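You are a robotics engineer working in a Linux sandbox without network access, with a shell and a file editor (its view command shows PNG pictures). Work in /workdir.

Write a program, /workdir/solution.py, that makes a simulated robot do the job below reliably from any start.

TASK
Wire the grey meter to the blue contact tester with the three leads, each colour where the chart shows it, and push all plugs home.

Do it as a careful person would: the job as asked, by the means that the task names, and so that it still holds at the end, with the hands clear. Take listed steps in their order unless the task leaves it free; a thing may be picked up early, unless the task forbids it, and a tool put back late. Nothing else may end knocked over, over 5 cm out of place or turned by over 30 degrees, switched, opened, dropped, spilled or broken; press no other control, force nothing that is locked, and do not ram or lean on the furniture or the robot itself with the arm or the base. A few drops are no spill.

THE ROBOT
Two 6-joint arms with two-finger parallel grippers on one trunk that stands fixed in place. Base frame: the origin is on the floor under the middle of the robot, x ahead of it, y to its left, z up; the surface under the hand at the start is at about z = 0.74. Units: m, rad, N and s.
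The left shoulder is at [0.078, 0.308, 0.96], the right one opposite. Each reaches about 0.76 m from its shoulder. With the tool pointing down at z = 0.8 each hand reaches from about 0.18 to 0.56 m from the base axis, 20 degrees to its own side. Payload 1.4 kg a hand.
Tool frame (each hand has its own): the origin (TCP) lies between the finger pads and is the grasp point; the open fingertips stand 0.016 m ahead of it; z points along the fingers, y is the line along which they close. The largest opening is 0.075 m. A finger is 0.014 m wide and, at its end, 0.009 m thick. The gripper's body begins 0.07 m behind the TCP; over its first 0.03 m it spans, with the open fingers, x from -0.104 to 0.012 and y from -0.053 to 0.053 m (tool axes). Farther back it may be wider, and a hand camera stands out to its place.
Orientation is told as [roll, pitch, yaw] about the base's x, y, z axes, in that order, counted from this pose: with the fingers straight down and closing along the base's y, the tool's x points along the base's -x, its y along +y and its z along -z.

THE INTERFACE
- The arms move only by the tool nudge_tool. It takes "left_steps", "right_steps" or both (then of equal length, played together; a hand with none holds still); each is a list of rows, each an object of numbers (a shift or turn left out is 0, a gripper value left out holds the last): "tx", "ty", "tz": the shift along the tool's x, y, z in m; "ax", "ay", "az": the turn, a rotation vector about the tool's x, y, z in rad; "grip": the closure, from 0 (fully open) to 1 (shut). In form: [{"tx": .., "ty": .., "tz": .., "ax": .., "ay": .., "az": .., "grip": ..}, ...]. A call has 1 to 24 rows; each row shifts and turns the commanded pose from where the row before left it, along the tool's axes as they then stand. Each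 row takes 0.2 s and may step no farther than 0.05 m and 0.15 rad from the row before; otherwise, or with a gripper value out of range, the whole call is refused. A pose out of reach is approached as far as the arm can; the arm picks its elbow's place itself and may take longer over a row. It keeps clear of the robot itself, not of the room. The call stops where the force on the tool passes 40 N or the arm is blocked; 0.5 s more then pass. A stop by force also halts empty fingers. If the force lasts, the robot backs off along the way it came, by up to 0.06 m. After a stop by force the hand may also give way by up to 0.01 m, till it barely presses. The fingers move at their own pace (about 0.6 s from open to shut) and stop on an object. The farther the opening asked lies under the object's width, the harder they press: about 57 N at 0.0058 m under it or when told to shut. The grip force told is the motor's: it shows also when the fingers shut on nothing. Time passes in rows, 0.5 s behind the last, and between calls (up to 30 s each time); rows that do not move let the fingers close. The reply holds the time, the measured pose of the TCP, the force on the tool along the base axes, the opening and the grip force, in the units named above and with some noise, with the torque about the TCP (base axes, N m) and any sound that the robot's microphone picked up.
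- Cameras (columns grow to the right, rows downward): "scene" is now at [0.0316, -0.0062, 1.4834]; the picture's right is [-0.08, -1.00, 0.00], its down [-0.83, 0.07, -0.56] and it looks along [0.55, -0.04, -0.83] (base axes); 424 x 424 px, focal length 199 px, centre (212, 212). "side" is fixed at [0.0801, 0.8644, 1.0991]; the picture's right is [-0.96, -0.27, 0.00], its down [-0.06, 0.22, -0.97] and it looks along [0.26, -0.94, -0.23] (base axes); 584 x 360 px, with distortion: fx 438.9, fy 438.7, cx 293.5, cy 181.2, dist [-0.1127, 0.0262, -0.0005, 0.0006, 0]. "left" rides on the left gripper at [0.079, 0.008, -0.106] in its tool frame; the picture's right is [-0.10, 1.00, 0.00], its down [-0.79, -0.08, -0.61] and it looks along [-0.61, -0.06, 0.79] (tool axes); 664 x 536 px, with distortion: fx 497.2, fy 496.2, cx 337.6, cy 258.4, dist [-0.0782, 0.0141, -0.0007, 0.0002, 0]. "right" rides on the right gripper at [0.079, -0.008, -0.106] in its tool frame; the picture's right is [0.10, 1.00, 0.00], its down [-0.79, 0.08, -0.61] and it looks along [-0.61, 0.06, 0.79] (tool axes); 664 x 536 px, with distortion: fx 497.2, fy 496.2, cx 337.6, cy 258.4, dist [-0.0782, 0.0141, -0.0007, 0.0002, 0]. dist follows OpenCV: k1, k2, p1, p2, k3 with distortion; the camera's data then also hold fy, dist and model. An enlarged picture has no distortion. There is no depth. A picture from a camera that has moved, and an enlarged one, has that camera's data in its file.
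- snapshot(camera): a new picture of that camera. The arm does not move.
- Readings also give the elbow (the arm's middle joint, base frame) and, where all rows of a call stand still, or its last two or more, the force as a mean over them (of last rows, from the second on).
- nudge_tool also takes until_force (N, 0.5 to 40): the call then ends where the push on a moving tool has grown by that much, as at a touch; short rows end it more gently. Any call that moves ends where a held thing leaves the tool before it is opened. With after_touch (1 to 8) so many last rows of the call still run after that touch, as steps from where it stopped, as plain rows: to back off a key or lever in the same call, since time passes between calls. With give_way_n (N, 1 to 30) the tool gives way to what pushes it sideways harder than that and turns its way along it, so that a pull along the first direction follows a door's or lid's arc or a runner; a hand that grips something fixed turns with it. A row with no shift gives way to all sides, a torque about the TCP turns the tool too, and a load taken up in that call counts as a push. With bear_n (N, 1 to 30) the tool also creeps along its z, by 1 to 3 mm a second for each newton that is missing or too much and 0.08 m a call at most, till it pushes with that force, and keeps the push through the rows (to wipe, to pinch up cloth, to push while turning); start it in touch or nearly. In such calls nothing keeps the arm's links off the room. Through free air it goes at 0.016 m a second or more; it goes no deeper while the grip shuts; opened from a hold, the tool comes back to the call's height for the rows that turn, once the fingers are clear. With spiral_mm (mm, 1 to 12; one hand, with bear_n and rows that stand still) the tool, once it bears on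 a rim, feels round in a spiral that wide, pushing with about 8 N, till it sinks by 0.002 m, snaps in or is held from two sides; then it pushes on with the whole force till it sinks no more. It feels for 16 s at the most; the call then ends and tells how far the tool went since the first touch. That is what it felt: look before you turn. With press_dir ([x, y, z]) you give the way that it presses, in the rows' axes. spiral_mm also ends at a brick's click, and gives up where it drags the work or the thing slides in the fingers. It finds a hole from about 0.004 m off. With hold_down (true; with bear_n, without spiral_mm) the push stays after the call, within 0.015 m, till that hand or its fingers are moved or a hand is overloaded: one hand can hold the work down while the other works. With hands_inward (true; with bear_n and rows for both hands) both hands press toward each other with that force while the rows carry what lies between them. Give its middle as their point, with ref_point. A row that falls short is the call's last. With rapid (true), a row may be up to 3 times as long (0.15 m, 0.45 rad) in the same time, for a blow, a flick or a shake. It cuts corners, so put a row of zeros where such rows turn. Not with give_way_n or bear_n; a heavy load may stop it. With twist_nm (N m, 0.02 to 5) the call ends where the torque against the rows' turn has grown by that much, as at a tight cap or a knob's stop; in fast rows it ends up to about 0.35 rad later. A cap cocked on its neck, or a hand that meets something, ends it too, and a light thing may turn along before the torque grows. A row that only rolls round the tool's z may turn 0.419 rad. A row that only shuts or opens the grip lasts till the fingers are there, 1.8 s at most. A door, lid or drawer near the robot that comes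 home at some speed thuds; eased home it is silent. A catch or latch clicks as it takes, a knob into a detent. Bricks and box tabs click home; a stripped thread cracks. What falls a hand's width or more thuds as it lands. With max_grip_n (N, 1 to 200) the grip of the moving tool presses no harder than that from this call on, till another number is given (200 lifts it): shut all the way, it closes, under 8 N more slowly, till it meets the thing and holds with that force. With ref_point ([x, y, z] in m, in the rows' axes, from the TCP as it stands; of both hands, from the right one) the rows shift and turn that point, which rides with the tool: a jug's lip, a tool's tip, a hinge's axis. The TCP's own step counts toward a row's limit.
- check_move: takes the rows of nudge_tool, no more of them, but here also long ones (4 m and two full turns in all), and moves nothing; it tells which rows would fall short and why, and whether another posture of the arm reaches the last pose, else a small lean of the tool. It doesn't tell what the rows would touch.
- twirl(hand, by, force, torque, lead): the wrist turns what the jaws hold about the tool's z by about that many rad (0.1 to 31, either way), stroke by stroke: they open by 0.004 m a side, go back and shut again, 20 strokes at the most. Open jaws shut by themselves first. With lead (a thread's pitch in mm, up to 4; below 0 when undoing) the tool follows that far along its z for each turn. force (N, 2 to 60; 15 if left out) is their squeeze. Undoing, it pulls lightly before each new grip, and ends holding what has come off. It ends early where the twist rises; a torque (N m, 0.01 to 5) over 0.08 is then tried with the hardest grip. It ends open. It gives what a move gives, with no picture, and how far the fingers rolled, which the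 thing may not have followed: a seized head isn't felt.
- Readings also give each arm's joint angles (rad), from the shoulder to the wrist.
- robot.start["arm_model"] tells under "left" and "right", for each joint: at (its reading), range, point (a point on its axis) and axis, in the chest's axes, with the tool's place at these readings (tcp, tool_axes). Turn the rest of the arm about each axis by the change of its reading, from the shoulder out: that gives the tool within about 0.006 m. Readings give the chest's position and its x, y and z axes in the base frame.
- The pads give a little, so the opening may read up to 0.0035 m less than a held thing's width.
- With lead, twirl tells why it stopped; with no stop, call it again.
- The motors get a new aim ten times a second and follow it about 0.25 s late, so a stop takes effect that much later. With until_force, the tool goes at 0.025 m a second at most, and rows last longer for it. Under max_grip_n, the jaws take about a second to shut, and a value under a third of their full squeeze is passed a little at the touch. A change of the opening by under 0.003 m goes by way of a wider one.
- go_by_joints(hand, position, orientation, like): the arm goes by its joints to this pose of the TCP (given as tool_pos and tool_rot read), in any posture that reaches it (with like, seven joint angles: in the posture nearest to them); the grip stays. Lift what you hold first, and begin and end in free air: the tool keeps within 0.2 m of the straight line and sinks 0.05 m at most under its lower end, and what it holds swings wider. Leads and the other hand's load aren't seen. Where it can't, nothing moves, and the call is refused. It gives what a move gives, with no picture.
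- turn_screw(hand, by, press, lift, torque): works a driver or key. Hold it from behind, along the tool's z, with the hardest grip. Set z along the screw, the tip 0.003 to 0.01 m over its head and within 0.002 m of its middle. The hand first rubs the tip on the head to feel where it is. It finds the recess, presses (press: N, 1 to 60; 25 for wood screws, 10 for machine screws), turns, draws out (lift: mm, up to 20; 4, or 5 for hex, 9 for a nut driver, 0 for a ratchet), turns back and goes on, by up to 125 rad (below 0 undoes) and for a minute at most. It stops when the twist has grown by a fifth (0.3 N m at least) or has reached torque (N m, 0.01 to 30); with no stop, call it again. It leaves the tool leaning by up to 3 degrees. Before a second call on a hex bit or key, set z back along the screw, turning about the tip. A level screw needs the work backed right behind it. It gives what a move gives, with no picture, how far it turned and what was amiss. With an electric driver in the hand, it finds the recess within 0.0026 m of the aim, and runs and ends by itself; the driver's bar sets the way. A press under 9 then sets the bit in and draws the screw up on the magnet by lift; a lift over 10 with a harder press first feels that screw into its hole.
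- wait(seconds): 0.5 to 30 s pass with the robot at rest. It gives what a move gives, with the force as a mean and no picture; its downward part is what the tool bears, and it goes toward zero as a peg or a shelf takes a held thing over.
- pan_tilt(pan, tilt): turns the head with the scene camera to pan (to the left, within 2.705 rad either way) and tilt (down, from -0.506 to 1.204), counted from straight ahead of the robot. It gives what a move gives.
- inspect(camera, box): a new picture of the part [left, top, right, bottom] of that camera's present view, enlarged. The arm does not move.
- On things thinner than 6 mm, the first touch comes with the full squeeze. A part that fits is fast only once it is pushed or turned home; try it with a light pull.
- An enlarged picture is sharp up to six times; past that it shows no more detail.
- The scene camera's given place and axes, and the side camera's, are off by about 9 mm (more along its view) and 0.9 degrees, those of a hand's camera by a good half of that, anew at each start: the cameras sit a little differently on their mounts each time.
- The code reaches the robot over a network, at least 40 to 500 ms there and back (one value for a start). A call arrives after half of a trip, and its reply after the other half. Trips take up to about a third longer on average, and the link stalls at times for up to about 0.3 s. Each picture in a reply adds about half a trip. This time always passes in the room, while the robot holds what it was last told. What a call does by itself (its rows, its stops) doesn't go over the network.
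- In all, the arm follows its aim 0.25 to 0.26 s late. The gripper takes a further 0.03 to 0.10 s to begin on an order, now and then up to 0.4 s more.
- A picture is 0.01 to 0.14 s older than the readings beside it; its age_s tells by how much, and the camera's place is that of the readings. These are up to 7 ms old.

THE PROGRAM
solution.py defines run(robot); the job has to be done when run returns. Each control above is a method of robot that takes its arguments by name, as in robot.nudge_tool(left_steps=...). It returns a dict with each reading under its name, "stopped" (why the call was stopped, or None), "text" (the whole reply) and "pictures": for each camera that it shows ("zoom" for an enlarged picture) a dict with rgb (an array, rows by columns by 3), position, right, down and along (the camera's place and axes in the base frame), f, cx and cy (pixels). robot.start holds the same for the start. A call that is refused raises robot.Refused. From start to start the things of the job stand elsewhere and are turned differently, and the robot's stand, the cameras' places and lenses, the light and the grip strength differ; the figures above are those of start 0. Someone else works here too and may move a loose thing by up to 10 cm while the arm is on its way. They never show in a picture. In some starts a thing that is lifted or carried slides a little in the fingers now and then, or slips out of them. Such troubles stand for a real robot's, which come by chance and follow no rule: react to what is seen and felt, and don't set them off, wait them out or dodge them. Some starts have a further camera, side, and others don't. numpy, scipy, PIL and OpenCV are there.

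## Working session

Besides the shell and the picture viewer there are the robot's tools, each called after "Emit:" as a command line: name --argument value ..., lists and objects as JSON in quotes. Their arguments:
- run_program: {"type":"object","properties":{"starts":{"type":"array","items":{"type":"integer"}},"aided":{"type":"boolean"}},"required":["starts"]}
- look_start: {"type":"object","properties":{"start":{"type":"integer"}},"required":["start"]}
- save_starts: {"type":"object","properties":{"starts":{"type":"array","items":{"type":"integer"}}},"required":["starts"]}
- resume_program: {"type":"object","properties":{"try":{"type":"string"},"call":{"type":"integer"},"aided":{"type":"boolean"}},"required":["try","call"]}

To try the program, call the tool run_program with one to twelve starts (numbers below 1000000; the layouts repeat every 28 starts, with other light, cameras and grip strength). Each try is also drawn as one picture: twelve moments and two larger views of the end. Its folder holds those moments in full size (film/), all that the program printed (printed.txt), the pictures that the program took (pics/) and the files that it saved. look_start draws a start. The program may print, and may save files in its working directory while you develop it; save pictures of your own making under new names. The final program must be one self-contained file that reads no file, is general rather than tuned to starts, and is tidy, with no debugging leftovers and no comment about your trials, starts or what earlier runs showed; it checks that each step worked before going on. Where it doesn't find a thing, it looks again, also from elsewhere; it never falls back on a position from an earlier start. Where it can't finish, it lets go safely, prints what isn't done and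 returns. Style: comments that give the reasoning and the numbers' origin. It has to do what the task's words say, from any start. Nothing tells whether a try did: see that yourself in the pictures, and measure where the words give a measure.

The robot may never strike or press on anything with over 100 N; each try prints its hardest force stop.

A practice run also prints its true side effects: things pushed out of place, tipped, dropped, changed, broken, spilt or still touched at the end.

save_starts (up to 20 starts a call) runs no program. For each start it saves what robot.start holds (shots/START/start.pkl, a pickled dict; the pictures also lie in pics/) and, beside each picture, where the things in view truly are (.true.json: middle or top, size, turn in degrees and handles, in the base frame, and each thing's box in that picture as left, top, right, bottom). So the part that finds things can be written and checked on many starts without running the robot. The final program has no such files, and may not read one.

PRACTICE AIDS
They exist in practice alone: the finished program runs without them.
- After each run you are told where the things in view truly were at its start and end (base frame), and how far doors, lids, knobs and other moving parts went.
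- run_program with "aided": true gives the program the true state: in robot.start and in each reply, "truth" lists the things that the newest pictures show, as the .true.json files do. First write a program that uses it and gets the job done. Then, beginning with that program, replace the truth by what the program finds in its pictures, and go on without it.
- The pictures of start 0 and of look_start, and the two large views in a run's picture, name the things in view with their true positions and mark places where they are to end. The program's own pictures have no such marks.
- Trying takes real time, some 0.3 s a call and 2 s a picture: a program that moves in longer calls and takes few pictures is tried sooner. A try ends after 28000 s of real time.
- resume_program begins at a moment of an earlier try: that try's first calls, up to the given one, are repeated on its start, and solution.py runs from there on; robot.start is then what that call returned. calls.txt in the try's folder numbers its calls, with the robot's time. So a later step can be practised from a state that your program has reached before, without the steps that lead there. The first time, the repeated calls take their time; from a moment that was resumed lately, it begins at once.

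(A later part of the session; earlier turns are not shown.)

```bash
cd /workdir && cat src/55_room.py src/10_geometry.py
```

```text
# ---------------------------------------------------------------- the room

def skin(*spans):
    """Points about 12 mm apart on a cuboid whose spans are given in mm."""
    lines = [np.linspace(low, high, int((high - low) / 12) + 2) for low, high in spans]
    points = np.array(list(itertools.product(*lines)))
    return points[np.any((points == points.min(0)) | (points == points.max(0)), axis=1)] * MM


# The hand in the tool frame, from the robot's description, from pictures and from where it touches. A
# finger widens in steps toward its root; its y counts from its pad.
FINGER_STEPS = [((-7, 7), (0, 9), (8.3, 14.5)), ((-34.5, 7), (0, 15), (-12.8, 8.3)),
                ((-57.4, 9), (0, 24), (-35, -12.8)), ((-94, 12), (0, 28), (-70, -35))]
FINGER = np.vstack([skin(*spans) for spans in FINGER_STEPS])
PALM = np.vstack([skin((-104, 12), (-53, 53), (-100, -70)), skin((-77, -11), (-33, 33), (-200, -100)),
                  skin((-11, 70), (-15, 15), (-135, -105)), skin((70, 102), (-25, 25), (-131, -99))])
ARM_RADII = np.array([60, 50, 45, 45, 45, 45]) * MM       # elbow, along the forearm, wrist
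PLUG = cuboid((REAR - TAIL, PIN), (-FLAT, FLAT), (-FLAT, FLAT))


def hand_points(opening):
    finger = FINGER + [0, opening / 2, 0]
    return np.vstack([finger, finger * [1, -1, 1], PALM])


def arm_screens(hand):
    """The corners of the parts of an arm that may hide the table: the upper arm and each step of the fingers."""
    elbow, ball = hand.chain.solve([hand.read])[2][0, 0], cuboid(*[(-50 * MM, 50 * MM)] * 3)
    fingers = [(cuboid(*spans) * MM + [0, hand.opening / 2, 0]) * [1, side, 1]
               for spans in FINGER_STEPS for side in (1, -1)]
    return [np.vstack([ball + hand.chain.points[0] + 0.08 * UP, ball + elbow]), *apply(hand.pose, fingers)]


def outside(points, frame, spans):
    """How far points lie outside a cuboid (at least); below 0 inside it."""
    local, (low, high) = apply(inverse(frame), points), np.transpose(spans)
    x, y, z = np.moveaxis(np.maximum(low - local, local - high), -1, 0)
    return np.maximum(np.maximum(x, y), z)


class Room:
    """What stands where, as far as it is known, and how the arms can move in it."""

    def __init__(self, hands):
        foot = ((-0.05, 0.05), (-0.05, 0.05), (0.85, 1.0))    # what each arm stands on
        self.stand = [(np.eye(4), PLATE)] + [(shift(*hand.chain.points[0][:2]), foot) for hand in hands]
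        self.boxes, self.faces = {}, {}
        self.middle = None            # on the table between the boxes' fronts, x toward the chart
        self.wall = None
        self.front = None             # the table's front edge, along the middle's x
        self.seated = set()           # the jobs that are done

    def socket(self, job):
        return self.boxes[job.box] @ shift(y=SOCKET_Y[job.socket])

    def on_table(self, points):
        """The table is 0.79 m wide, and ends just behind the boxes."""
        depth, width = apply(inverse(self.middle), points)[..., 0], apply(inverse(self.wall), points)[..., 1]
        return (depth > self.front + 8 * MM) & (depth < 0.16) & (width > 3 * MM) & (width < 0.79)

    def screens(self, hands):
        """The corners of things that hide the table behind them."""
        return [corners for hand in hands for corners in arm_screens(hand)] \
            + [box_corners(name, frame, 3 * MM) for name, frame in self.boxes.items()] \
            + [apply(self.socket(job), PLUG * 1.4) for job in self.seated] \
            + [apply(frame, cuboid(*(np.array(spans) + [-10 * MM, 10 * MM]))) for frame, spans in self.stand]

    def obstacles(self):
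        """(frame, spans) of everything that the arms have to keep off, except the table."""
        wide, high = (-2, 2), (-1, 2)
        found = self.stand + [(self.wall, (wide, (-1, 0), high)), (self.middle, ((0.18, 1), wide, high))]
        found += [(frame, box_spans(name)) for name, frame in self.boxes.items()]
        found += [(self.socket(job), ((REAR - TAIL, 0), (-FLAT, FLAT), (-FLAT, FLAT))) for job in self.seated]
        return found

    def gaps(self, points):
        return np.min([outside(points, *obstacle) for obstacle in self.obstacles()], axis=0)

    def in_sight(self, eye, point):
        return self.gaps(np.linspace(point, eye, 60)[:-6]).min() > 5 * MM

    def margins(self, hand, poses, opening, held=None):
        """For each pose: the room in the joints (rad), the gap (m) between arm and obstacles, and the
        arm's height over the table."""
        def placed(frames):
            return points @ frames[:, :3, :3].transpose(0, 2, 1) + frames[:, None, :3, 3]
        poses, points = np.asarray(poses), hand_points(opening)
        if held is not None:
            points = np.vstack([points, apply(held, PLUG)])
        _, room, links = hand.chain.solve(hand.as_read(poses))
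        # The robot keeps off its plate by its own readings, so the hand must be clear as read too.
        gap = np.min([self.gaps(placed(poses)).min(1), (self.gaps(links) - ARM_RADII).min(1),
                      outside(placed(hand.as_read(poses)), np.eye(4), PLATE).min(1) + 2 * MM], axis=0)
        return room, gap, placed(poses)[..., 2].min(1) - TABLE

    def strain(self, hand, poses, opening, least=5 * MM):
        """0 where the arm can take all these poses with ease, up to 2 where it just can, else infinite."""
        if hand.chain.solve(hand.as_read(poses))[1].min() < 0.03:
            return np.inf
        room, gap, _ = (margin.min() for margin in self.margins(hand, poses, opening))
        return np.inf if gap < least else max(1 - room / 0.2, 0) + max(1 - gap / (25 * MM), 0)

    def easiest(self, hand, stations, least):
        """The stations that the hand can take, the easiest first; among equals the earlier."""
        strains = [self.strain(hand, [station], hand.opening, least) + 0.02 * i for i, station in enumerate(stations)]
        return [stations[i] for i in np.argsort(strains) if strains[i] < np.inf]

    def lookouts(self, hand, point, heading):
        """Poses in which the hand's camera shows this point of the table in the middle of the half of its
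        picture that the fingers leave free. That is 66 degrees down when the fingers hang straight."""
        stations = []
        for swing, height, lean in itertools.product(np.array([0, 25, -25, 50, -50, 90, -90, 140, -140]) * DEG,
                                                     (0.075, 0.135), np.array([20, 0, 35]) * DEG):
            eye = leaning(lean) @ hand.mount[:3, 3]
            back = (height + eye[2]) / np.tan(66 * DEG - lean) + eye[0]
            station = level(point, heading + swing) @ pose(leaning(lean), [-back, 0, height])
            if self.in_sight((station @ hand.mount)[:3, 3], point):
                stations.append(station)
        return self.easiest(hand, stations, 12 * MM)

    def way(self, hand, goal):
        """Legs of poses from the hand to the goal: straight up, across by the joints and straight down,
        at the lowest height that keeps 30 mm off everything, or as far off as the two ends are."""
        best = (-np.inf, None)
        for height in TABLE + np.array([0, 0.07, 0.11, 0.15, 0.2, 0.26, 0.33]):
            tops = [shift(z=max(height - end[2, 3], 0)) @ end for end in (hand.pose, goal)]
            angles = hand.chain.solve(hand.as_read(tops))[0]
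            count = int(max(distance(*tops) / 0.03, np.ptp(angles, axis=0).max() / 0.1)) + 2
            across = np.array([hand.chain.forward(step)[0] for step in np.linspace(*angles, count)])
            across[:, :3, :3], across[:, 2, 3] = hand.tilt @ across[:, :3, :3], across[:, 2, 3] - hand.sag
            poses = [*np.linspace(hand.pose, tops[0], 6), *across, *np.linspace(tops[1], goal, 6)]
            room, gap, heights = self.margins(hand, poses, hand.opening, hand.held)
            spare = min(gap.min() - min(gap[0], gap[-1], 30 * MM), heights[6:-6].min() - 30 * MM)
            if room.min() > min(room[0], 0) - 0.001 and spare > best[0]:
                best = spare, [[tops[0]], across[1:], [goal]], gap.min() - min(gap[0], gap[-1], 3 * MM)
                if spare > -MM:
                    break
        if best[1] is None or best[2] < -MM:
            raise Trouble(f"no free way for the {hand.side} arm")
        return best[1]

    def travel(self, hand, goal):
        """Each leg is a call of its own, because the arm cuts corners within a call."""
        for leg, step in zip(self.way(hand, goal), (25 * MM, 45 * MM, 20 * MM)):
            if len(leg) > 1 or distance(leg[0], hand.pose) > 8 * MM:
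                hand.move(*leg, step=step, limit=None if hand.held is None else SNAG)


import collections
import itertools

import cv2
import numpy as np
from numpy.lib.stride_tricks import sliding_window_view
from scipy.ndimage import gaussian_filter1d, map_coordinates
from scipy.optimize import least_squares
from scipy.spatial import ConvexHull
from scipy.spatial.transform import Rotation

MM = 0.001
DEG = np.pi / 180
UP = np.array([0.0, 0.0, 1.0])
TABLE = 0.74                          # height of the work surface, from the robot's description

COLOURS = ("red", "yellow", "black")

# The boxes' make, measured in pictures. A box's frame lies in the middle of its row of sockets:
# x into the box, y to the left, z up.
PITCH = 44 * MM
SOCKET_Y = np.array([1.5, 0.5, -0.5, -1.5]) * PITCH       # left to right, as on the chart
SOCKET_Z = TABLE + 47 * MM
RING = 8.4 * MM                       # radius of the dark disc round each hole
BOX_HALF_WIDTH, BOX_DEPTH = 100 * MM, 130 * MM
BOX_TOP = {"meter": 70 * MM, "tester": 33 * MM}           # above the sockets
PLATE = ((-0.08, 0.164), (-0.433, 0.433), (0.805, 0.856))  # the robot's own stand, base frame

# The plugs' make. A plug's frame lies on its axis at the front of its body, x along the pin.
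FLAT = 6.7 * MM                       # half the width of the eight-sided body
BODY, BEVEL, TAIL, PIN = 29 * MM, 1.9 * MM, 10.1 * MM, 14.2 * MM
BEVEL_FLAT, TAIL_RADII, CABLE = 5.55 * MM, (4.35 * MM, 2.95 * MM), 2.1 * MM


# ---------------------------------------------------------------- poses (4 x 4 matrices)

def turn(vector):
    return cv2.Rodrigues(np.asarray(vector, float))[0]


def turn_of(matrix):
    return Rotation.from_matrix(matrix).as_rotvec()


def pose(rotation=np.eye(3), place=(0, 0, 0)):
    result = np.eye(4)
    result[:3, :3], result[:3, 3] = rotation, place
    return result


def shift(x=0.0, y=0.0, z=0.0):
    return pose(place=(x, y, z))


def twist(six):
    """The pose of a rotation vector followed by a shift."""
    return pose(turn(six[:3]), six[3:6])


def inverse(frame):
    return pose(frame[:3, :3].T, -frame[:3, :3].T @ frame[:3, 3])


def apply(frame, points):
    return np.asarray(points, float) @ frame[:3, :3].T + frame[:3, 3]


def level(place, heading):
    return pose(turn(UP * heading), place)


def heading_of(frame):
    return np.arctan2(frame[1, 0], frame[0, 0])


def distance(a, b):
    return np.linalg.norm(a[:3, 3] - b[:3, 3])


def cuboid(*spans):
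    """The corners of a box from its three (low, high) spans."""
    return np.array(list(itertools.product(*spans)), float)


def unit(vectors):
    return vectors / (np.linalg.norm(vectors, axis=-1, keepdims=True) + 1e-12)


def leaning(lean):
    """The tool's axes with the fingers pointing down and, by lean, toward +x."""
    return turn([0, -lean, 0]) @ np.diag([-1.0, 1.0, -1.0])
```

```bash
cd /workdir && cat src/40_plugs.py
```

```text
# ---------------------------------------------------------------- seeing the plugs

def solid(rings, sides, longest=3 * MM):
    """Corners and edges of a convex prism with these (x, half width) rings. The edges are cut into pieces
    no longer than this, each given by its two ends and the outward normals of its two faces."""
    angles = (np.arange(sides) + 0.5) * 2 * np.pi / sides
    circle = np.c_[0 * angles, np.cos(angles), np.sin(angles)] / np.cos(np.pi / sides)
    corners = np.array([circle * half + [x, 0, 0] for x, half in rings])
    after = np.roll(corners, -1, axis=1)
    normals = unit(np.cross(corners[1:] - corners[:-1], after[:-1] - corners[:-1]))
    ends = np.tile([[[1.0, 0, 0]]], (1, sides, 1))
    faces = np.concatenate([ends, normals, -ends])
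    round_edges = np.stack([corners, after, faces[:-1], faces[1:]], 2)
    long_edges = np.stack([corners[:-1], corners[1:], normals, np.roll(normals, 1, axis=1)], 2)
    pieces = []
    for start, end, *sides in np.concatenate([round_edges, long_edges]).reshape(-1, 4, 3):
        cuts = np.linspace(start, end, int(np.linalg.norm(end - start) / longest) + 2)
        pieces += [[a, b, *sides] for a, b in zip(cuts[:-1], cuts[1:])]
    return corners.reshape(-1, 3), np.array(pieces)


REAR = -BODY - BEVEL
BODY_RINGS = [(0, FLAT), (-BODY, FLAT), (REAR, BEVEL_FLAT)]
BODY_CORNERS, BODY_EDGES = solid(BODY_RINGS, 8)
TAIL_CORNERS, TAIL_EDGES = solid([(REAR, TAIL_RADII[0]), (REAR - TAIL, TAIL_RADII[1])], 16)
LEAD_CORNERS, _ = solid([(REAR - TAIL, CABLE), (REAR - TAIL - 10 * MM, CABLE)], 8)
EDGES = np.concatenate([BODY_EDGES, TAIL_EDGES])
OF_BODY = np.arange(len(EDGES)) < len(BODY_EDGES)
FINE_EDGES = np.concatenate([solid(BODY_RINGS, 8, 1.5 * MM)[1], TAIL_EDGES])


def hull_mask(shape, *point_sets):
    mask = np.zeros(shape, np.uint8)
    for points in point_sets:
        cv2.fillConvexPoly(mask, cv2.convexHull(np.round(points * 8).astype(np.int32)), 1, shift=3)
    return mask


class Ground:
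    """A picture thrown onto the level of the lying plugs' axes, at 1 px per mm, rows along x."""

    def __init__(self, view, middle, reach, room, arms):
        span = np.arange(-reach, reach, MM)
        self.eye = view.frame[:3, 3]
        self.points = grid(shift(middle[0], middle[1], TABLE + FLAT), 0, span, 1, span)
        flat, self.shown = view.flatten(self.points)
        self.shown &= room.on_table(self.points) & ((self.points - self.eye) @ view.frame[:3, 2] > 0)
        for corners in room.screens(arms):
            if corners[:, 2].max() < self.eye[2] or np.all((corners - self.eye) @ view.frame[:3, 2] > 0):
                self.shown &= hull_mask(self.shown.shape, self.cells(corners)[:, ::-1]) == 0
        # Most of what lies round a plug is table.
        self.table = np.median(flat[self.shown], axis=0) if self.shown.any() else np.full(3, 128.0)
        self.match = {colour: colour_match(flat, self.table, colour) * self.shown for colour in COLOURS}

    def cells(self, points):
        """(row, column) at which the camera shows these points."""
        height = self.eye[2] - self.points[0, 0, 2]
        drop = np.maximum(self.eye[2] - points[..., 2:], height / 20)
        return (self.eye + (points - self.eye) * height / drop - self.points[0, 0])[..., :2] / MM

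    def hides(self, point):
        return sample(self.shown.astype(np.float32), self.cells(point[None])[..., ::-1])[0] < 0.5

    def plugs(self, colour, headings=np.arange(0, 360, 10) * DEG, expected=()):
        """(score, frame) of what looks like a plug of this colour, best first."""
        own, found = self.match[colour], []
        # What is hidden, by another lead too, may or may not be the plug.
        hidden = np.clip(sum(self.match.values()) - own + ~self.shown, 0, 1 - own)
        layers = np.pad(np.dstack([own + 0.5 * hidden, own + 0.15 * hidden]), [(75, 75), (75, 75), (0, 0)])
        # 9 mm fit into a plug's body and not into a lead.
        seeds = [peak[:2] for peak in peaks(cv2.blur(own, (9, 9)) - cv2.blur(own, (41, 41)), 0.35, 22, 8)]
        for row, column in seeds + [self.cells(place).astype(int) for place in expected]:
            window, place = layers[row:row + 151, column:column + 151], self.points[row, column]
            scores = [self.likeness(window, place, heading) for heading in headings]
            step, i, j = np.unravel_index(np.argmax(scores), np.shape(scores))
            frame = level(place + [(i - 15) * MM, (j - 15) * MM, 0], headings[step])
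            found.append((np.max(scores), frame @ shift(BODY / 2)))
        found.sort(key=lambda plug: -plug[0])
        return [(score, frame) for i, (score, frame) in enumerate(found)
                if score > 0.45 and all(distance(frame, other) > 12 * MM for _, other in found[:i])]

    def likeness(self, window, place, heading):
        """How well a plug with this heading fits at each cell within 15 mm of the place. A plug is
        coloured over its body and tail and not beside or ahead of them, which tells it from a lead or
        a patch of that colour, and tells its front from its rear."""
        frame = level(place, heading) @ shift(BODY / 2)
        inner, outer = (sliding_window_view(window[..., i], (31, 31)) for i in (0, 1))

        def drawn(*solids):
            parts = [self.cells(apply(frame, part)) - self.cells(place) + 60 for part in solids]
            return hull_mask((121, 121), *[part[:, ::-1] for part in parts])

        def mean(layer, mask):
            return layer[rows[::3], columns[::3]].sum(0) / max(len(rows[::3]), 1)
        body, whole = drawn(BODY_CORNERS), drawn(BODY_CORNERS, TAIL_CORNERS, LEAD_CORNERS)
        away = cv2.distanceTransform(1 - whole, cv2.DIST_L2, 3)
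        border = (away > 1.5) & (away < 5.5) & (cv2.distanceTransform(1 - body, cv2.DIST_L2, 3) < 8)
        ahead = drawn(BODY_CORNERS + [14 * MM, 0, 0]) & (away > 3)
        tail = drawn(TAIL_CORNERS, LEAD_CORNERS) & (1 - body)
        fill = mean(inner, cv2.erode(body, np.ones((3, 3))))
        return np.minimum(fill, 0.75 * fill + 0.3 * mean(inner, tail)) - mean(outer, border) - 0.4 * mean(outer, ahead)

    def lead_at(self, colour, frames):
        """Of these frames, the one behind which 15 mm of lead of this colour lie; None if there is none."""
        line = np.arange(-15, 1)[:, None] * [MM, 0, 0]
        cells = self.cells(np.array([apply(frame, line) for frame in frames]))
        scores = sample(cv2.blur(self.match[colour], (3, 3)), cells[..., ::-1]).mean(1)
        return frames[scores.argmax()] if scores.max() > 0.25 else None

    def lead(self, colour, plug):
        """Frames 10 mm apart along the first 0.2 m of a plug's lead, x toward the plug."""
        frames = [plug @ shift(REAR - TAIL, 0, CABLE - FLAT)]
        while len(frames) < 20:
            frame = self.lead_at(colour, [frames[-1] @ level([0, side * MM, 0], bend * DEG)
                                          for bend in range(-40, 41, 10) for side in (0, -2, 2)])
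            if frame is None:
                break
            frames.append(frame @ shift(-10 * MM))
        return frames[1:]

    def litter(self, frame, lengths, widths, but=None):
        """The share of a patch of table, with these spans (mm) in the frame, that leads and plugs cover."""
        cells = self.cells(grid(frame, 0, np.arange(*lengths) * MM, 1, np.arange(*widths) * MM))
        return sum(sample(self.match[colour], cells[..., ::-1]).mean() for colour in COLOURS if colour != but)

    def litter_beside(self, frame, middle):
        """How much other leads cover the table where the fingers come down beside this place (mm)."""
        return sum(self.litter(frame, (middle - 15, middle + 15), span) for span in ((11, 22), (-22, -11)))


def plug_marks(view, frame):
    """The pieces of edge that the camera sees of a plug at this pose: their ends in the plug's frame,
    their normals and lengths in the picture, and which of them lie on the plug's outline."""
    eye = apply(inverse(frame), view.frame[:3, 3])
    facing = (np.einsum("eij,ej->ei", EDGES[:, 2:], eye - EDGES[:, 0]) > 0).sum(1)
    ends = view.pixels(apply(frame, EDGES[:, :2]))
    middles, normals = ends.mean(1), unit(ends[:, 1] - ends[:, 0]) @ [[0, 1], [-1, 0]]
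    body, tail, lead = (view.pixels(apply(frame, part)) for part in (BODY_CORNERS, TAIL_CORNERS, LEAD_CORNERS))
    centres = np.where(OF_BODY[:, None], body.mean(0), tail.mean(0))
    normals *= np.sign(((middles - centres) * normals).sum(1, keepdims=True))

    def within(part):
        sides = ConvexHull(part).equations
        return (middles @ sides[:, :2].T + sides[:, 2]).max(1) < 1
    from_behind = eye[0] < REAR
    hidden = within(lead) | np.where(OF_BODY, within(tail) & from_behind, within(body) & (not from_behind))
    outline = (facing == 1) & ~np.where(OF_BODY, within(tail), within(body))
    # The tail is nearly round: along it only its outline shows.
    sharp = OF_BODY | (EDGES[:, 0, 0] == EDGES[:, 1, 0])
    keep = ((facing == 1) | ((facing == 2) & sharp)) & ~hidden & view.inside(middles, 6)
    return EDGES[keep, :2], normals[keep], np.linalg.norm(ends[:, 1] - ends[:, 0], axis=1)[keep], outline[keep]


def fit_plug(view, match, frame, slack, reaches):
    """Draw a plug's pose onto the edges in the picture: first its outline onto the colour's border,
    then all edges onto the steepest change nearby. slack (3 rad, 3 m, in the plug's axes) is how far
    the given pose is trusted. Returns the pose and the share of the outline that was found."""
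    first, slack, six = frame, np.asarray(slack), np.zeros(6)
    pixel = distance(frame, view.frame) / view.focal[0]
    for reach in reaches:
        pieces, normals, _, outline = plug_marks(view, frame)
        spots = apply(frame, pieces[:, :1] + np.linspace(0.15, 0.85, 6)[:, None] * np.diff(pieces, axis=1))
        offsets = np.arange(-1.0, 1.01, 0.05) * max(reach / pixel, 2.0)
        lines = view.pixels(spots)[:, :, None] + normals[:, None, None] * offsets[:, None]
        blur = max(0.8 / (offsets[1] - offsets[0]), 1.0)
        drop = -gaussian_filter1d(sample(match, lines).mean(1), 2 * blur, order=1) * 5 * blur
        change = np.linalg.norm(gaussian_filter1d(sample(view.rgb, lines).mean(1), blur, axis=1, order=1),
                                axis=2) * 2.5 * blur
        near = np.exp(-0.5 * (offsets / offsets[-1]) ** 2)
        if reach > 0.9 * MM:
            where, height = summit(drop * near)
            weight = np.clip(height / 0.5, 0, 1) * outline
        else:
            where, height = summit(change * near)
            weight = np.clip((height - 2) / 12, 0, 1) * np.where(outline, 1, 0.6)
        weight *= (where > 1) & (where < len(offsets) - 2)
        model = pieces.mean(1)
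        target = view.pixels(apply(frame, model)) + normals * np.interp(where, np.arange(41), offsets)[:, None]
        scale = max(reach / 5 / pixel, 0.4)

        def gaps(six):
            return ((view.pixels(apply(first @ twist(six), model)) - target) * normals).sum(1)

        def misses(six):
            off = gaps(six) / scale
            return np.r_[weight * off / (1 + off ** 2) ** 0.4, six / slack]
        six = least_squares(misses, six, x_scale=[0.01] * 3 + [MM] * 3, xtol=1e-4, ftol=1e-4).x
        frame = first @ twist(six)
    found = weight * np.exp(-0.5 * (gaps(six) / max(0.15 * MM / pixel, 0.6)) ** 2)
    return frame, found[outline].mean()


def held_marks(view, upright, roll):
    """The pieces of edge that show of a plug between the pads, rolled about its axis from this frame: their
    middles, their lengths and outward normals in the picture, their places along the plug, and how much
    lighter than the inner face the outer one shines."""
    frame = upright @ pose(turn([roll, 0, 0]))
    ends = apply(frame, FINE_EDGES[:, :2])
    x, y, z = apply(inverse(upright), ends.mean(1)).T
    sights = unit(apply(inverse(frame), view.frame[:3, 3]) - FINE_EDGES[:, 0])
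    facing = np.einsum("eij,ej->ei", FINE_EDGES[:, 2:], sights)
    ring, outline = FINE_EDGES[:, 0, 0] == FINE_EDGES[:, 1, 0], facing.min(1) < 0
    # The pads cover the sides and the lead hangs before the bottom.
    keep = (facing.max(1) > 0) & (np.abs(y) < FLAT - 0.8 * MM) & ((z > 0) | (np.abs(y) > 2.5 * MM)) \
        & (ring | outline | (x > REAR))
    middles, axis = ends[keep].mean(1), frame[:3, 3] + x[keep, None] * frame[:3, 0]
    normals = np.diff(view.pixels(ends[keep]), axis=1)[:, 0] @ [[0, 1], [-1, 0]]
    normals *= np.sign((normals * (view.pixels(middles) - view.pixels(axis))).sum(1, keepdims=True))
    # The more a face is seen edge on, the more it mirrors.
    step = np.ptp((1 - np.clip(facing, 0, 1)) ** 3, axis=1) * (ring | outline) * (x < 0.1 * MM - BODY)
    return middles, np.linalg.norm(normals, axis=1), unit(normals), x[keep], step[keep]


def edge_field(view, sigma):
    """For each pixel: the direction of a thin edge, doubled so that dark-to-light and light-to-dark are the
    same (12 grey levels count as half an edge); and the slope of blue, which only mirroring adds to a plug."""
    down, right = np.array(np.gradient(cv2.GaussianBlur(view.rgb, (0, 0), sigma), axis=(0, 1))) * sigma * 2.5
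    doubled = ((right + 1j * down) ** 2).mean(2)
    size = np.sqrt(np.abs(doubled)).astype(np.float32) + 1e-6
    disc = cv2.getStructuringElement(cv2.MORPH_ELLIPSE, (2 * int(2 * sigma) + 1,) * 2)
    thin = cv2.morphologyEx(size, cv2.MORPH_TOPHAT, disc)
    doubled *= thin / (thin + 12) / size ** 2
    slopes = np.tanh(np.dstack([right[..., 2], down[..., 2]]) / 60)
    return np.dstack([doubled.real, doubled.imag, slopes]).astype(np.float32)


def held_plug(view, guess):
    """The pose of a plug between the pads, which leave it free to slide and to pitch, and how many mm of edge
    show ahead of its shoulder. The camera sees it from behind, and its faces mirror the box, so its outline is
    of little use. First the shoulder is found, which tells place and roll; then the front edge, which tells
    the pitch; then both are refined."""
    def steps(span, step):
        return np.arange(-span, span + step / 2, step)

    def shown(points, normals):
        seen = cv2.remap(field, view.pixels(points).astype(np.float32), None, cv2.INTER_LINEAR)
        return np.maximum((seen[..., :2] @ [1, 1j] * (normals @ [1, -1j]) ** 2).real, 0), (seen[..., 2:] * normals).sum(-1)
    pixel, pivot = distance(guess, view.frame) / view.focal[0], shift(-BODY, 0, FLAT)
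    plug, roll, fits = guess, 0.0, {}
    sight = unit((guess @ pivot - view.frame)[:3, 3])
    across = unit(np.cross(sight, guess[:3, 1]))
    # Each stage: the part, the blur (mm), turns (roll, pitch, yaw; degrees) and shifts (along the line of
    # sight, sideways, up; mm) to try.
    for part, blur, turns, moves in (
            ("rear", 0.15, (np.arange(-15, 23, 7.5), [0], [0]), ([0], steps(1, 0.2), steps(7, 0.15))),
            ("rear", 0.08, (steps(4, 2), [0], [0]), (steps(6, 1), steps(0.2, 0.1), steps(0.3, 0.1))),
            ("front", 0.09, ([0], steps(21, 0.3), steps(2.4, 0.8)), ([0], [0], [0])),
            ("all", 0.06, (steps(2, 1), steps(0.3, 0.15), steps(0.4, 0.2)),
             (steps(2, 0.5), steps(0.1, 0.05), steps(0.1, 0.05)))):
        sigma, best = blur * MM / pixel, (-np.inf, None, None)
        field = edge_field(view, sigma)
        moves = cuboid(*moves) * MM @ [sight, np.cross(across, sight), across]
        for more, pitch, yaw in cuboid(*turns) * DEG:
            upright = plug @ pivot @ pose(turn([0, pitch, yaw])) @ inverse(pivot)
            middles, lengths, normals, xs, step = held_marks(view, upright, roll + more)
            length = np.diff(view.pixels(apply(upright @ pivot, [[0, 0, 0], [BODY, 0, 0]])), axis=0)[0, 1]
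            rear = xs < 0.1 * MM - BODY
            used = {"rear": rear, "front": ~rear | (xs < REAR - 0.1 * MM), "all": rear | ~rear}[part]
            used = used & (rear | (abs(length) > 5 * sigma))
            edge, slope = shown(middles[used] + moves[:, None], normals[used])
            scores = (edge - 0.05 + 2 * (part != "front") * step[used] * slope) @ lengths[used] * pixel / MM
            scores -= 0.2 * np.abs(((plug @ pivot - guess @ pivot)[:3, 3] + moves) @ sight) / MM
            # An edge of the box beyond the plug would pass for its front, if the top between were not bare.
            front, backs = used & (xs > -0.1 * MM), np.arange(4 * sigma, length - 5 * sigma, sigma) / length * BODY
            if len(backs) and front.any():
                between, _ = shown(middles[front] - backs[:, None, None] * upright[:3, 0], normals[front])
                scores -= (between @ lengths[front]).max() * pixel / MM
            if scores.max() > best[0]:
                best = scores.max(), shift(*moves[scores.argmax()]) @ upright, roll + more
        fits[part], plug, roll = best
    return plug, fits["front"]


def covered(view, plug, colour):
    """The share of a held plug's rear end that has another hue than its own: a lead lies in front of it."""
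    rear = np.vstack([BODY_CORNERS[BODY_CORNERS[:, 0] == REAR], TAIL_CORNERS])
    pixels = view.rgb[hull_mask(view.rgb.shape[:2], view.pixels(apply(plug, rear))) > 0]
    return np.mean(np.any([(colour_match(pixels, np.full(3, 128.0), hue) > 0.4) != (hue == colour)
                           for hue in ("red", "yellow")], axis=0))


def plug_shows(view, socket, colour, table):
    """How much of this colour shows where a plug in this socket has the rear half of its body."""
    points = grid(socket, 0, np.arange(-27, -11) * MM, 1, np.arange(-10, 11) * MM)
    across = colour_match(view.flatten(points)[0], table, colour).mean(0)
    return sliding_window_view(across, 9).mean(1).max()
```

```bash
cd /workdir && cat src/20_view.py src/30_boxes.py src/45_survey.py
```

```text
# ---------------------------------------------------------------- pictures

class View:
    """A picture with its lens and the best known pose of its camera."""

    def __init__(self, picture, frame=None):
        self.rgb = picture["rgb"].astype(np.float32)
        self.size = np.array(self.rgb.shape[1::-1])
        self.focal = np.array([picture["f"], picture.get("fy", picture["f"])])
        self.centre = np.array([picture["cx"], picture["cy"]]) - 0.5      # pixel middles are whole
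        self.dist = np.array(picture.get("dist", np.zeros(5)), float)
        axes = np.array([picture["right"], picture["down"], picture["along"]]).T
        told = pose(Rotation.from_matrix(axes).as_matrix(), picture["position"])
        self.frame = told if frame is None else frame

    def pixels(self, points):
        local = apply(inverse(self.frame), points)
        depth = np.maximum(local[..., 2], 1e-3)
        x, y = local[..., 0] / depth, local[..., 1] / depth
        k1, k2, p1, p2, _ = self.dist
        r2 = np.minimum(x * x + y * y, 2.0)       # the lens model does not hold far outside
        radial = 1 + k1 * r2 + k2 * r2 * r2
        bent = np.stack([x * radial + 2 * p1 * x * y + p2 * (r2 + 2 * x * x),
                         y * radial + 2 * p2 * x * y + p1 * (r2 + 2 * y * y)], -1)
        return bent * self.focal + self.centre

    def rays(self, pixels):
        """Directions through the pixels, scaled to a depth of 1."""
        flat = (np.asarray(pixels, float) - self.centre) / self.focal
        flat = cv2.undistortPoints(flat.reshape(-1, 1, 2), np.eye(3), self.dist).reshape(flat.shape)
        return np.concatenate([flat, np.ones_like(flat[..., :1])], -1) @ self.frame[:3, :3].T

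    def on_plane(self, pixels, point, normal):
        rays, eye = self.rays(pixels), self.frame[:3, 3]
        return eye + rays * ((point - eye) @ normal / (rays @ normal))[..., None]

    def inside(self, pixels, border=0):
        return np.all((pixels >= border) & (pixels <= self.size - 1 - border), -1)

    def flatten(self, points, image=None):
        """The picture resampled on a grid of points, and which of these it shows."""
        pixels = self.pixels(points).astype(np.float32)
        flat = cv2.remap(self.rgb if image is None else image, pixels[..., 0], pixels[..., 1],
                         cv2.INTER_LINEAR, borderMode=cv2.BORDER_REPLICATE)
        return flat, self.inside(pixels)

    def box_round(self, points):
        """The box [left, top, right, bottom] to enlarge so that it shows these points."""
        pixels = self.pixels(points).reshape(-1, 2)
        share = np.clip((np.ptp(pixels, axis=0) / self.size).max(), 1 / 6, 1)     # sharp up to 6x
        span = self.size * share
        corner = np.clip((pixels.min(0) + pixels.max(0) - span) / 2, 0, self.size - span)
        return [int(round(value)) for value in (*corner, *(corner + span))]


def sample(image, pixels):
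    where = [pixels[..., 1], pixels[..., 0]]
    if image.ndim == 2:
        return map_coordinates(image, where, order=1, mode="nearest")
    return np.stack([sample(image[..., i], pixels) for i in range(image.shape[2])], -1)


def grid(frame, axis_a, values_a, axis_b, values_b):
    """Points of a plane of the frame: rows run along axis_a, columns along axis_b."""
    local = np.zeros((len(values_a), len(values_b), 3))
    local[..., axis_a], local[..., axis_b] = np.meshgrid(values_a, values_b, indexing="ij")
    return apply(frame, local)


def mean_under(image, mask):
    return cv2.filter2D(image, -1, (mask / mask.sum()).astype(np.float32),
                        borderType=cv2.BORDER_REPLICATE)


def peaks(score, least, spacing, most):
    """(row, column, value) of the highest points of a score picture, best first."""
    score, found = score.astype(np.float32), []
    while len(found) < most and score.max() > least:
        row, column = np.unravel_index(score.argmax(), score.shape)
        found.append((row, column, float(score[row, column])))
        cv2.circle(score, (int(column), int(row)), int(spacing), float(least) - 1, -1)
    return found


def summit(profiles):
    """Where each profile (last axis) is highest, to a fraction of a step, and how high."""
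    top = np.clip(profiles.argmax(-1), 1, profiles.shape[-1] - 2)[..., None]
    a, b, c = (np.take_along_axis(profiles, top + i, -1)[..., 0] for i in (-1, 0, 1))
    return top[..., 0] + np.clip(0.5 * (a - c) / np.minimum(a - 2 * b + c, -1e-9), -1, 1), b


def ramp(value, low, high):
    return np.clip((value - low) / (high - low), 0, 1).astype(np.float32)


def colour_match(rgb, table, colour):
    """0 to 1: how much each pixel has a lead's colour. Log ratios to the table in the same picture take out
    light and colour cast. Red and yellow leads reach 1.1 and more, well over brass and the tan wall. Black
    plastic may shine as light as a shadow, but is 0.25 bluer than the tan table; the blue paint is 1 bluer."""
    red, green, blue = np.moveaxis(np.log((rgb + 8) / (table + 8)), -1, 0)
    if colour == "red":
        return ramp(red - np.maximum(green, blue), 0.25, 0.65)
    if colour == "yellow":
        return ramp(np.minimum(red, green) - blue, 0.35, 0.85)
    return ramp(-blue, 0.15, 0.4) * ramp(blue - red, 0.03, 0.14) * ramp(blue - red, 0.7, 0.5)


# ---------------------------------------------------------------- seeing the boxes

def socket_rows(view, middle, reach):
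    """(score, frame) of every row of four dark discs at the sockets' height, best first."""
    span = np.arange(-reach, reach, MM)
    points = grid(shift(middle[0], middle[1], SOCKET_Z), 0, span, 1, span)
    flat, shown = view.flatten(points)
    light = np.log(flat.max(2) + 10)
    # On this level plane an upright disc is drawn out along the line of sight by 1 / slope.
    sight = np.r_[middle[:2], SOCKET_Z] - view.frame[:3, 3]
    slope, along = -sight[2] / np.linalg.norm(sight[:2]), unit(sight[:2])
    x, y = np.mgrid[-30:31, -30:31]
    a, b = (x * along[0] + y * along[1]) * slope, y * along[0] - x * along[1]
    radius, sector = np.hypot(a, b), np.floor(np.arctan2(a, b) / (np.pi / 3)) % 6
    # A disc (8.4 mm) is darker than the face in every direction, which a letter or a lead is not.
    around = np.min([mean_under(light, (radius > 10.5) & (radius < 13) & (sector == i))
                     for i in range(6)], axis=0)
    within = np.max([mean_under(light, (radius > 3) & (radius < 7) & (sector // 2 == i))
                     for i in range(3)], axis=0)
    found = peaks((around - within) * shown, 0.2, 15, 40)
    spots = np.array([points[row, column] for row, column, _ in found]).reshape(-1, 3)
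    rows = []
    for i, j in itertools.combinations(range(len(spots)), 2):
        # A hand camera that is not yet levelled misjudges the pitch by up to a fifth.
        if 0.8 < np.linalg.norm(spots[i] - spots[j]) / (3 * PITCH) < 1.25:
            gaps = np.linalg.norm(np.linspace(spots[i], spots[j], 4)[:, None] - spots, axis=2)
            if gaps.min(1).max() < 4 * MM:
                four = gaps.argmin(1)
                centre, inward = spots[four].mean(0), unit(np.cross(spots[i] - spots[j], UP))
                if inward @ (centre - view.frame[:3, 3]) < 0:
                    inward, four = -inward, four[::-1]
                frame = level(centre, np.arctan2(inward[1], inward[0]))
                rows.append((min(found[k][2] for k in four), frame, view.pixels(spots[four])))
    return sorted(rows, key=lambda row: -row[0])


def face_name(view, frame):
    """Which box a face belongs to, by the colour between its sockets."""
    between = apply(frame, [[0, y, z] for y in (-PITCH, 0, PITCH) for z in (-8 * MM, 0)])
    red, _, blue = np.median(sample(view.rgb, view.pixels(between)), axis=0)
    return "tester" if blue > 1.8 * red else "meter"      # about 3 for the blue, 1.1 for the grey


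def fit_frame(view, frame, model, pixels, scale, slack):
    """The frame that puts the model's points on these pixels. Points off by much more than scale
    count little; slack (rad, m) is how far the given frame is trusted."""
    def misses(six):
        off = (view.pixels(apply(frame @ twist(six), model)) - pixels) / scale
        soft = off / (1 + (off ** 2).sum(1, keepdims=True)) ** 0.4
        return np.r_[soft.ravel(), six / np.repeat(slack, 3)]
    return frame @ twist(least_squares(misses, np.zeros(6), x_scale=np.repeat(slack, 3)).x)


def fit_rings(view, frame, pixels):
    """A face's full pose from the outlines of its four discs, or None if they do not fit."""
    centres = np.c_[np.zeros(4), SOCKET_Y, np.zeros(4)]
    frame = fit_frame(view, frame, centres, pixels, 3.0, (0.1, 0.05))
    angles = np.linspace(0, 2 * np.pi, 48, endpoint=False)
    spokes = np.c_[0 * angles, np.cos(angles), np.sin(angles)]
    for reach in (2.5 * MM, 1.5 * MM, 1.2 * MM):
        radii = RING + np.linspace(-reach, reach, 41)
        lines = centres[:, None, None] + spokes[None, :, None] * radii[None, None, :, None]
        # Blue is the channel in which both faces are lighter than the discs.
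        profiles = sample(view.rgb[..., 2], view.pixels(apply(frame, lines)))
        edge, _ = summit(gaussian_filter1d(profiles, 3, order=1))
        rim = centres[:, None] + spokes * np.interp(edge, np.arange(41), radii)[..., None]
        seen = view.pixels(apply(frame, rim))

        def misses(x):                # blur moves the outline alike all round: x[6] takes that up
            face = frame @ twist(x)
            local = apply(inverse(face), view.on_plane(seen, face[:3, 3], face[:3, 0]))
            return (np.linalg.norm(local - centres[:, None], axis=2) - RING - x[6]).ravel() / (0.1 * MM)
        fit = least_squares(misses, np.zeros(7), loss="cauchy", x_scale=[0.01] * 3 + [MM] * 4)
        frame = frame @ twist(fit.x)
    return frame if np.abs(fit.fun).reshape(4, -1).mean(1).max() < 2.5 else None


class Face:
    """A box's front as first seen, cut into patches. Once plugs and fingers hide the discs, the
    lettering still tells where the face is."""

    STEP = MM / 3
    HALF = 18                         # a patch is 12 mm wide: about one letter

    def __init__(self, view, frame):
        self.heights = np.arange(32 * MM, -42 * MM, -self.STEP)
        self.widths = np.arange(95 * MM, -95 * MM, -self.STEP)
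        flat, shown = view.flatten(grid(frame, 2, self.heights, 1, self.widths))
        self.image = cv2.GaussianBlur(flat.mean(2), (0, 0), 1.0)
        size = 2 * self.HALF + 1
        whole = cv2.erode(shown.astype(np.uint8), np.ones((size, size)), borderValue=0)
        detail = cv2.cornerMinEigenVal(self.image, size - 10) * whole
        self.spots = [spot[:2] for spot in peaks(detail, 0.12 * detail.max(), 16, 90)]

    def matches(self, view, frame, reach):
        """The patches that show again within reach of where the frame puts them."""
        pad, half = int(reach / self.STEP), self.HALF
        heights = self.heights[0] - self.STEP * np.arange(-pad, len(self.heights) + pad)
        widths = self.widths[0] - self.STEP * np.arange(-pad, len(self.widths) + pad)
        flat, shown = view.flatten(grid(frame, 2, heights, 1, widths))
        image = cv2.GaussianBlur(flat.mean(2), (0, 0), 1.0)
        model, seen = [], []
        for row, column in self.spots:
            patch = self.image[row - half:row + half + 1, column - half:column + half + 1]
            window = image[row - half:row + half + 2 * pad + 1, column - half:column + half + 2 * pad + 1]
            score = cv2.matchTemplate(window, patch, cv2.TM_CCOEFF_NORMED)
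            i, j = np.unravel_index(score.argmax(), score.shape)
            whole = shown[row + i - half:row + i + half + 1, column + j - half:column + j + half + 1].all()
            if score[i, j] > 0.8 and whole and 0 < min(i, j) and max(i, j) < 2 * pad:
                model.append([0, self.widths[column], self.heights[row]])
                seen.append([0, self.widths[column] - self.STEP * (summit(score[i])[0] - pad),
                             self.heights[row] - self.STEP * (summit(score[:, j])[0] - pad)])
        return np.reshape(model, (-1, 3)), np.reshape(seen, (-1, 3))

    def track(self, view, frame, reach):
        """The face's pose, if it lies within reach of this frame; else None."""
        pixel = np.linalg.norm(frame[:3, 3] - view.frame[:3, 3]) / view.focal[0]
        for reach, scale in ((reach, 1.5 * MM), (3 * MM, 0.4 * MM), (1.5 * MM, 0.15 * MM)):
            model, seen = self.matches(view, frame, reach)
            if len(model) < 8:
                return None
            pixels = view.pixels(apply(frame, seen))
            # Discs and letters repeat, so start from the shift that most patches agree on.
            moves = seen - model
            agree = np.linalg.norm(moves[:, None] - moves, axis=2) < 4 * MM
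            frame = frame @ shift(*np.median(moves[agree[agree.sum(1).argmax()]], axis=0))
            frame = fit_frame(view, frame, model, pixels, scale / pixel, (3 * DEG, 20 * MM))
        good = np.linalg.norm(view.pixels(apply(frame, model)) - pixels, axis=1) * pixel < 0.35 * MM
        # A pose needs points that are spread both ways over the face.
        if good.sum() < 8 or np.any(np.ptp(model[good, 1:], axis=0) < (40 * MM, 15 * MM)):
            return None
        return frame

    def search(self, view, frame):
        """The face's rough pose after its box was shifted by up to 0.12 m and turned by up to 25 degrees
        from this frame; None if the picture does not show it."""
        def details(image):           # light and shade over more than a letter's width do not count
            return np.clip(image - cv2.GaussianBlur(image, (0, 0), 4), -25, 25)
        pattern = details(cv2.resize(self.image, None, fx=1 / 6, fy=1 / 6, interpolation=cv2.INTER_AREA))
        heights = self.heights[3] - 2 * MM * np.arange(-25, pattern.shape[0] + 25)
        widths = self.widths[3] - 2 * MM * np.arange(-65, pattern.shape[1] + 65)
        pixels = 2 * MM * view.focal[0] / distance(frame, view.frame)
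        grey, best = cv2.GaussianBlur(view.rgb.mean(2), (0, 0), 0.4 * pixels), (0.35, None)
        for depth, heading in itertools.product(np.arange(-120, 121, 20) * MM, np.arange(-24, 25, 6) * DEG):
            plane = frame @ level([depth, 0, 0], heading)
            flat = details(view.flatten(grid(plane, 2, heights, 1, widths), grey)[0])
            _, score, _, (column, row) = cv2.minMaxLoc(cv2.matchTemplate(flat, pattern, cv2.TM_CCOEFF_NORMED))
            if score > best[0]:
                best = score, plane @ shift(0, (65 - column) * 2 * MM, (25 - row) * 2 * MM)
        return best[1]


# ---------------------------------------------------------------- the head's camera

def box_spans(name, margin=0.0):
    return ((-margin, BOX_DEPTH + margin), (-BOX_HALF_WIDTH - margin, BOX_HALF_WIDTH + margin),
            (TABLE - SOCKET_Z, BOX_TOP[name] + margin))


def box_corners(name, frame, margin=0.0):
    return apply(frame, cuboid(*box_spans(name, margin)))


def enlarged(robot, points):
    """The head's view, with the part that shows these points pieced together from enlarged pictures.
    Tiles of 125 px make a plug ten pixels wide."""
    view = View(robot.snapshot(camera="scene")["pictures"]["scene"])
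    pixels = np.clip(view.pixels(points), 0, view.size)
    low, high = pixels.min(0), pixels.max(0)
    counts = np.maximum(np.ceil((high - low) / 125), 1).astype(int)
    size = max(int(((high - low) / counts).max()) + 4, 71)
    corners = [np.clip(np.linspace(a, b - size, n) if n > 1 else [(a + b - size) / 2], 0, limit - size)
               for a, b, n, limit in zip(low, high, counts, view.size)]
    view.rgb = cv2.resize(view.rgb, None, fx=4, fy=4)
    view.size, view.focal, view.centre = view.size * 4, view.focal * 4, view.centre * 4 + 1.5
    for left, top in itertools.product(*corners):
        box = [int(left), int(top), int(left) + size, int(top) + size]
        tile = View(robot.inspect(camera="scene", box=box)["pictures"]["zoom"])
        scale = view.focal / tile.focal
        cv2.warpAffine(tile.rgb, np.c_[np.diag(scale), view.centre - scale * tile.centre],
                       tuple(map(int, view.size)), view.rgb, borderMode=cv2.BORDER_TRANSPARENT)
    return view


def blue_patches(rgb):
    """(middle, left, top, width, height) of the blue patches in a picture, largest first. The blue
    paint's log ratio of blue to red lies about 1 over that of white and grey things."""
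    blueness = np.log((rgb[..., 2] + 8) / (rgb[..., 0] + 8))
    mask = (blueness > np.percentile(blueness, 70) + 0.4).astype(np.uint8)
    _, _, stats, middles = cv2.connectedComponentsWithStats(cv2.morphologyEx(mask, cv2.MORPH_CLOSE, np.ones((3, 3))))
    return [(middles[i], *stats[i, :4]) for i in np.argsort(-stats[1:, 4]) + 1 if stats[i, 4] > 80]


def boxes_in(view, near):
    """The frames of the boxes that stand within 0.4 m of this point, by name."""
    boxes = {}
    for _, frame, _ in socket_rows(view, near, 0.4):
        boxes.setdefault(face_name(view, frame), frame)
    return boxes


def wall_in(view, middle, table):
    """A frame on the table's right edge, where a tan wall rises: x along it, y away from it."""
    def share(frame):
        """Along how much of this line there is table inside and a warmer colour outside."""
        flat, _ = view.flatten(grid(frame, 0, np.arange(-0.22, 0.16, 0.01), 1, np.arange(-0.68, -0.12, 0.002)))
        tint = np.log((flat + 8) / (table + 8))
        warm = tint[..., 0] - tint[..., 2]
        inside = (np.abs(warm) < 0.15) & (np.abs(tint[..., 1]) < 0.6)
        runs = [cv2.blur(part.astype(np.float32), (12, 1)) for part in (warm > 0.2, inside)]
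        return (runs[0][:, :-12] * runs[1][:, 12:]).mean(0)
    frames = [middle @ level([0, 0, 0], heading) for heading in np.arange(-25, 25.5, 0.5) * DEG]
    shares = np.array([share(frame) for frame in frames])
    i, j = np.unravel_index(shares.argmax(), shares.shape)
    return frames[i] @ shift(y=-0.68 + (j + 5.5) * 0.002) if shares[i, j] > 0.25 else None


def front_in(view, middle):
    """Where along the frame's x the table's front edge lies: its side is dark."""
    depths = np.arange(-0.2, -0.36, -0.002)
    flat, _ = view.flatten(grid(middle, 0, depths, 1, np.arange(-0.35, 0.35, 0.005)))
    # The plate may hide half of the edge, and is dark too.
    light = np.percentile(np.log(flat[..., 0] + 8), 70, axis=1)
    return depths[np.argmax(light < light[0] - 0.3) - 1]


def chart_in(view, frame):
    """{colour: (meter's socket, tester's socket)} as the chart shows it, or None. The chart has a row of
    eight dots, the last four on a blue panel, in the order of the sockets; each wire ends in two of them.
    frame stands on the table under the chart and faces it."""
    flat, _ = view.flatten(grid(frame, 2, np.arange(0.60, 0.15, -MM), 1, np.arange(0.42, -0.42, -MM)))
    panels = blue_patches(flat)
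    if not panels:
        return None
    _, left, top, width, height = panels[0]
    # A dot's radius is a twentieth of the panel's width; the row lies in the panel's lowest quarter.
    y, x = np.mgrid[-20:21, -20:21]
    radius = np.hypot(x, y) / (0.052 * width)
    smooth = cv2.GaussianBlur(np.log(flat + 20), (0, 0), 0.8)
    edges = np.minimum(np.hypot(*np.gradient(smooth, axis=(0, 1))).max(2), 0.1)
    sector = np.floor(np.arctan2(y, x) / (np.pi / 2) + 0.5) % 4
    score = np.min([mean_under(edges, (np.abs(radius - 1) < 0.25) & (sector == i)) for i in range(4)], axis=0) \
        - mean_under(edges, radius < 0.4)
    score[:top + int(0.7 * height)], score[top + int(1.02 * height):] = 0, 0
    score[:, left + width:], score[:, :max(left - int(1.5 * width), 0)] = 0, 0
    dots = np.array(sorted(peaks(score, 0.015, 0.15 * width, 8), key=lambda dot: dot[1])).reshape(-1, 3)
    if len(dots) < 8 or np.sum(dots[:, 1] > left) != 4:
        return None
    steps = np.diff(dots[:, 1].reshape(2, 4))
    if np.any(np.ptp(steps, axis=1) > 0.25 * steps.mean(1)):
        return None
    inks = np.array([flat[int(row) - 2:int(row) + 3, int(column) - 2:int(column) + 3].mean((0, 1))
                     for row, column, _ in dots])
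    paper = inks[inks.min(1).argmax()]                        # an unused socket's dot is white
    names = np.select([colour_match(inks, paper, "red") > 0.6, colour_match(inks, paper, "yellow") > 0.6,
                       (inks / paper).max(1) < 0.45], COLOURS, "").reshape(2, 4)
    if any(np.any((names == colour).sum(1) != 1) for colour in COLOURS):
        return None
    return {colour: tuple(map(int, (names == colour).argmax(1))) for colour in COLOURS}
```

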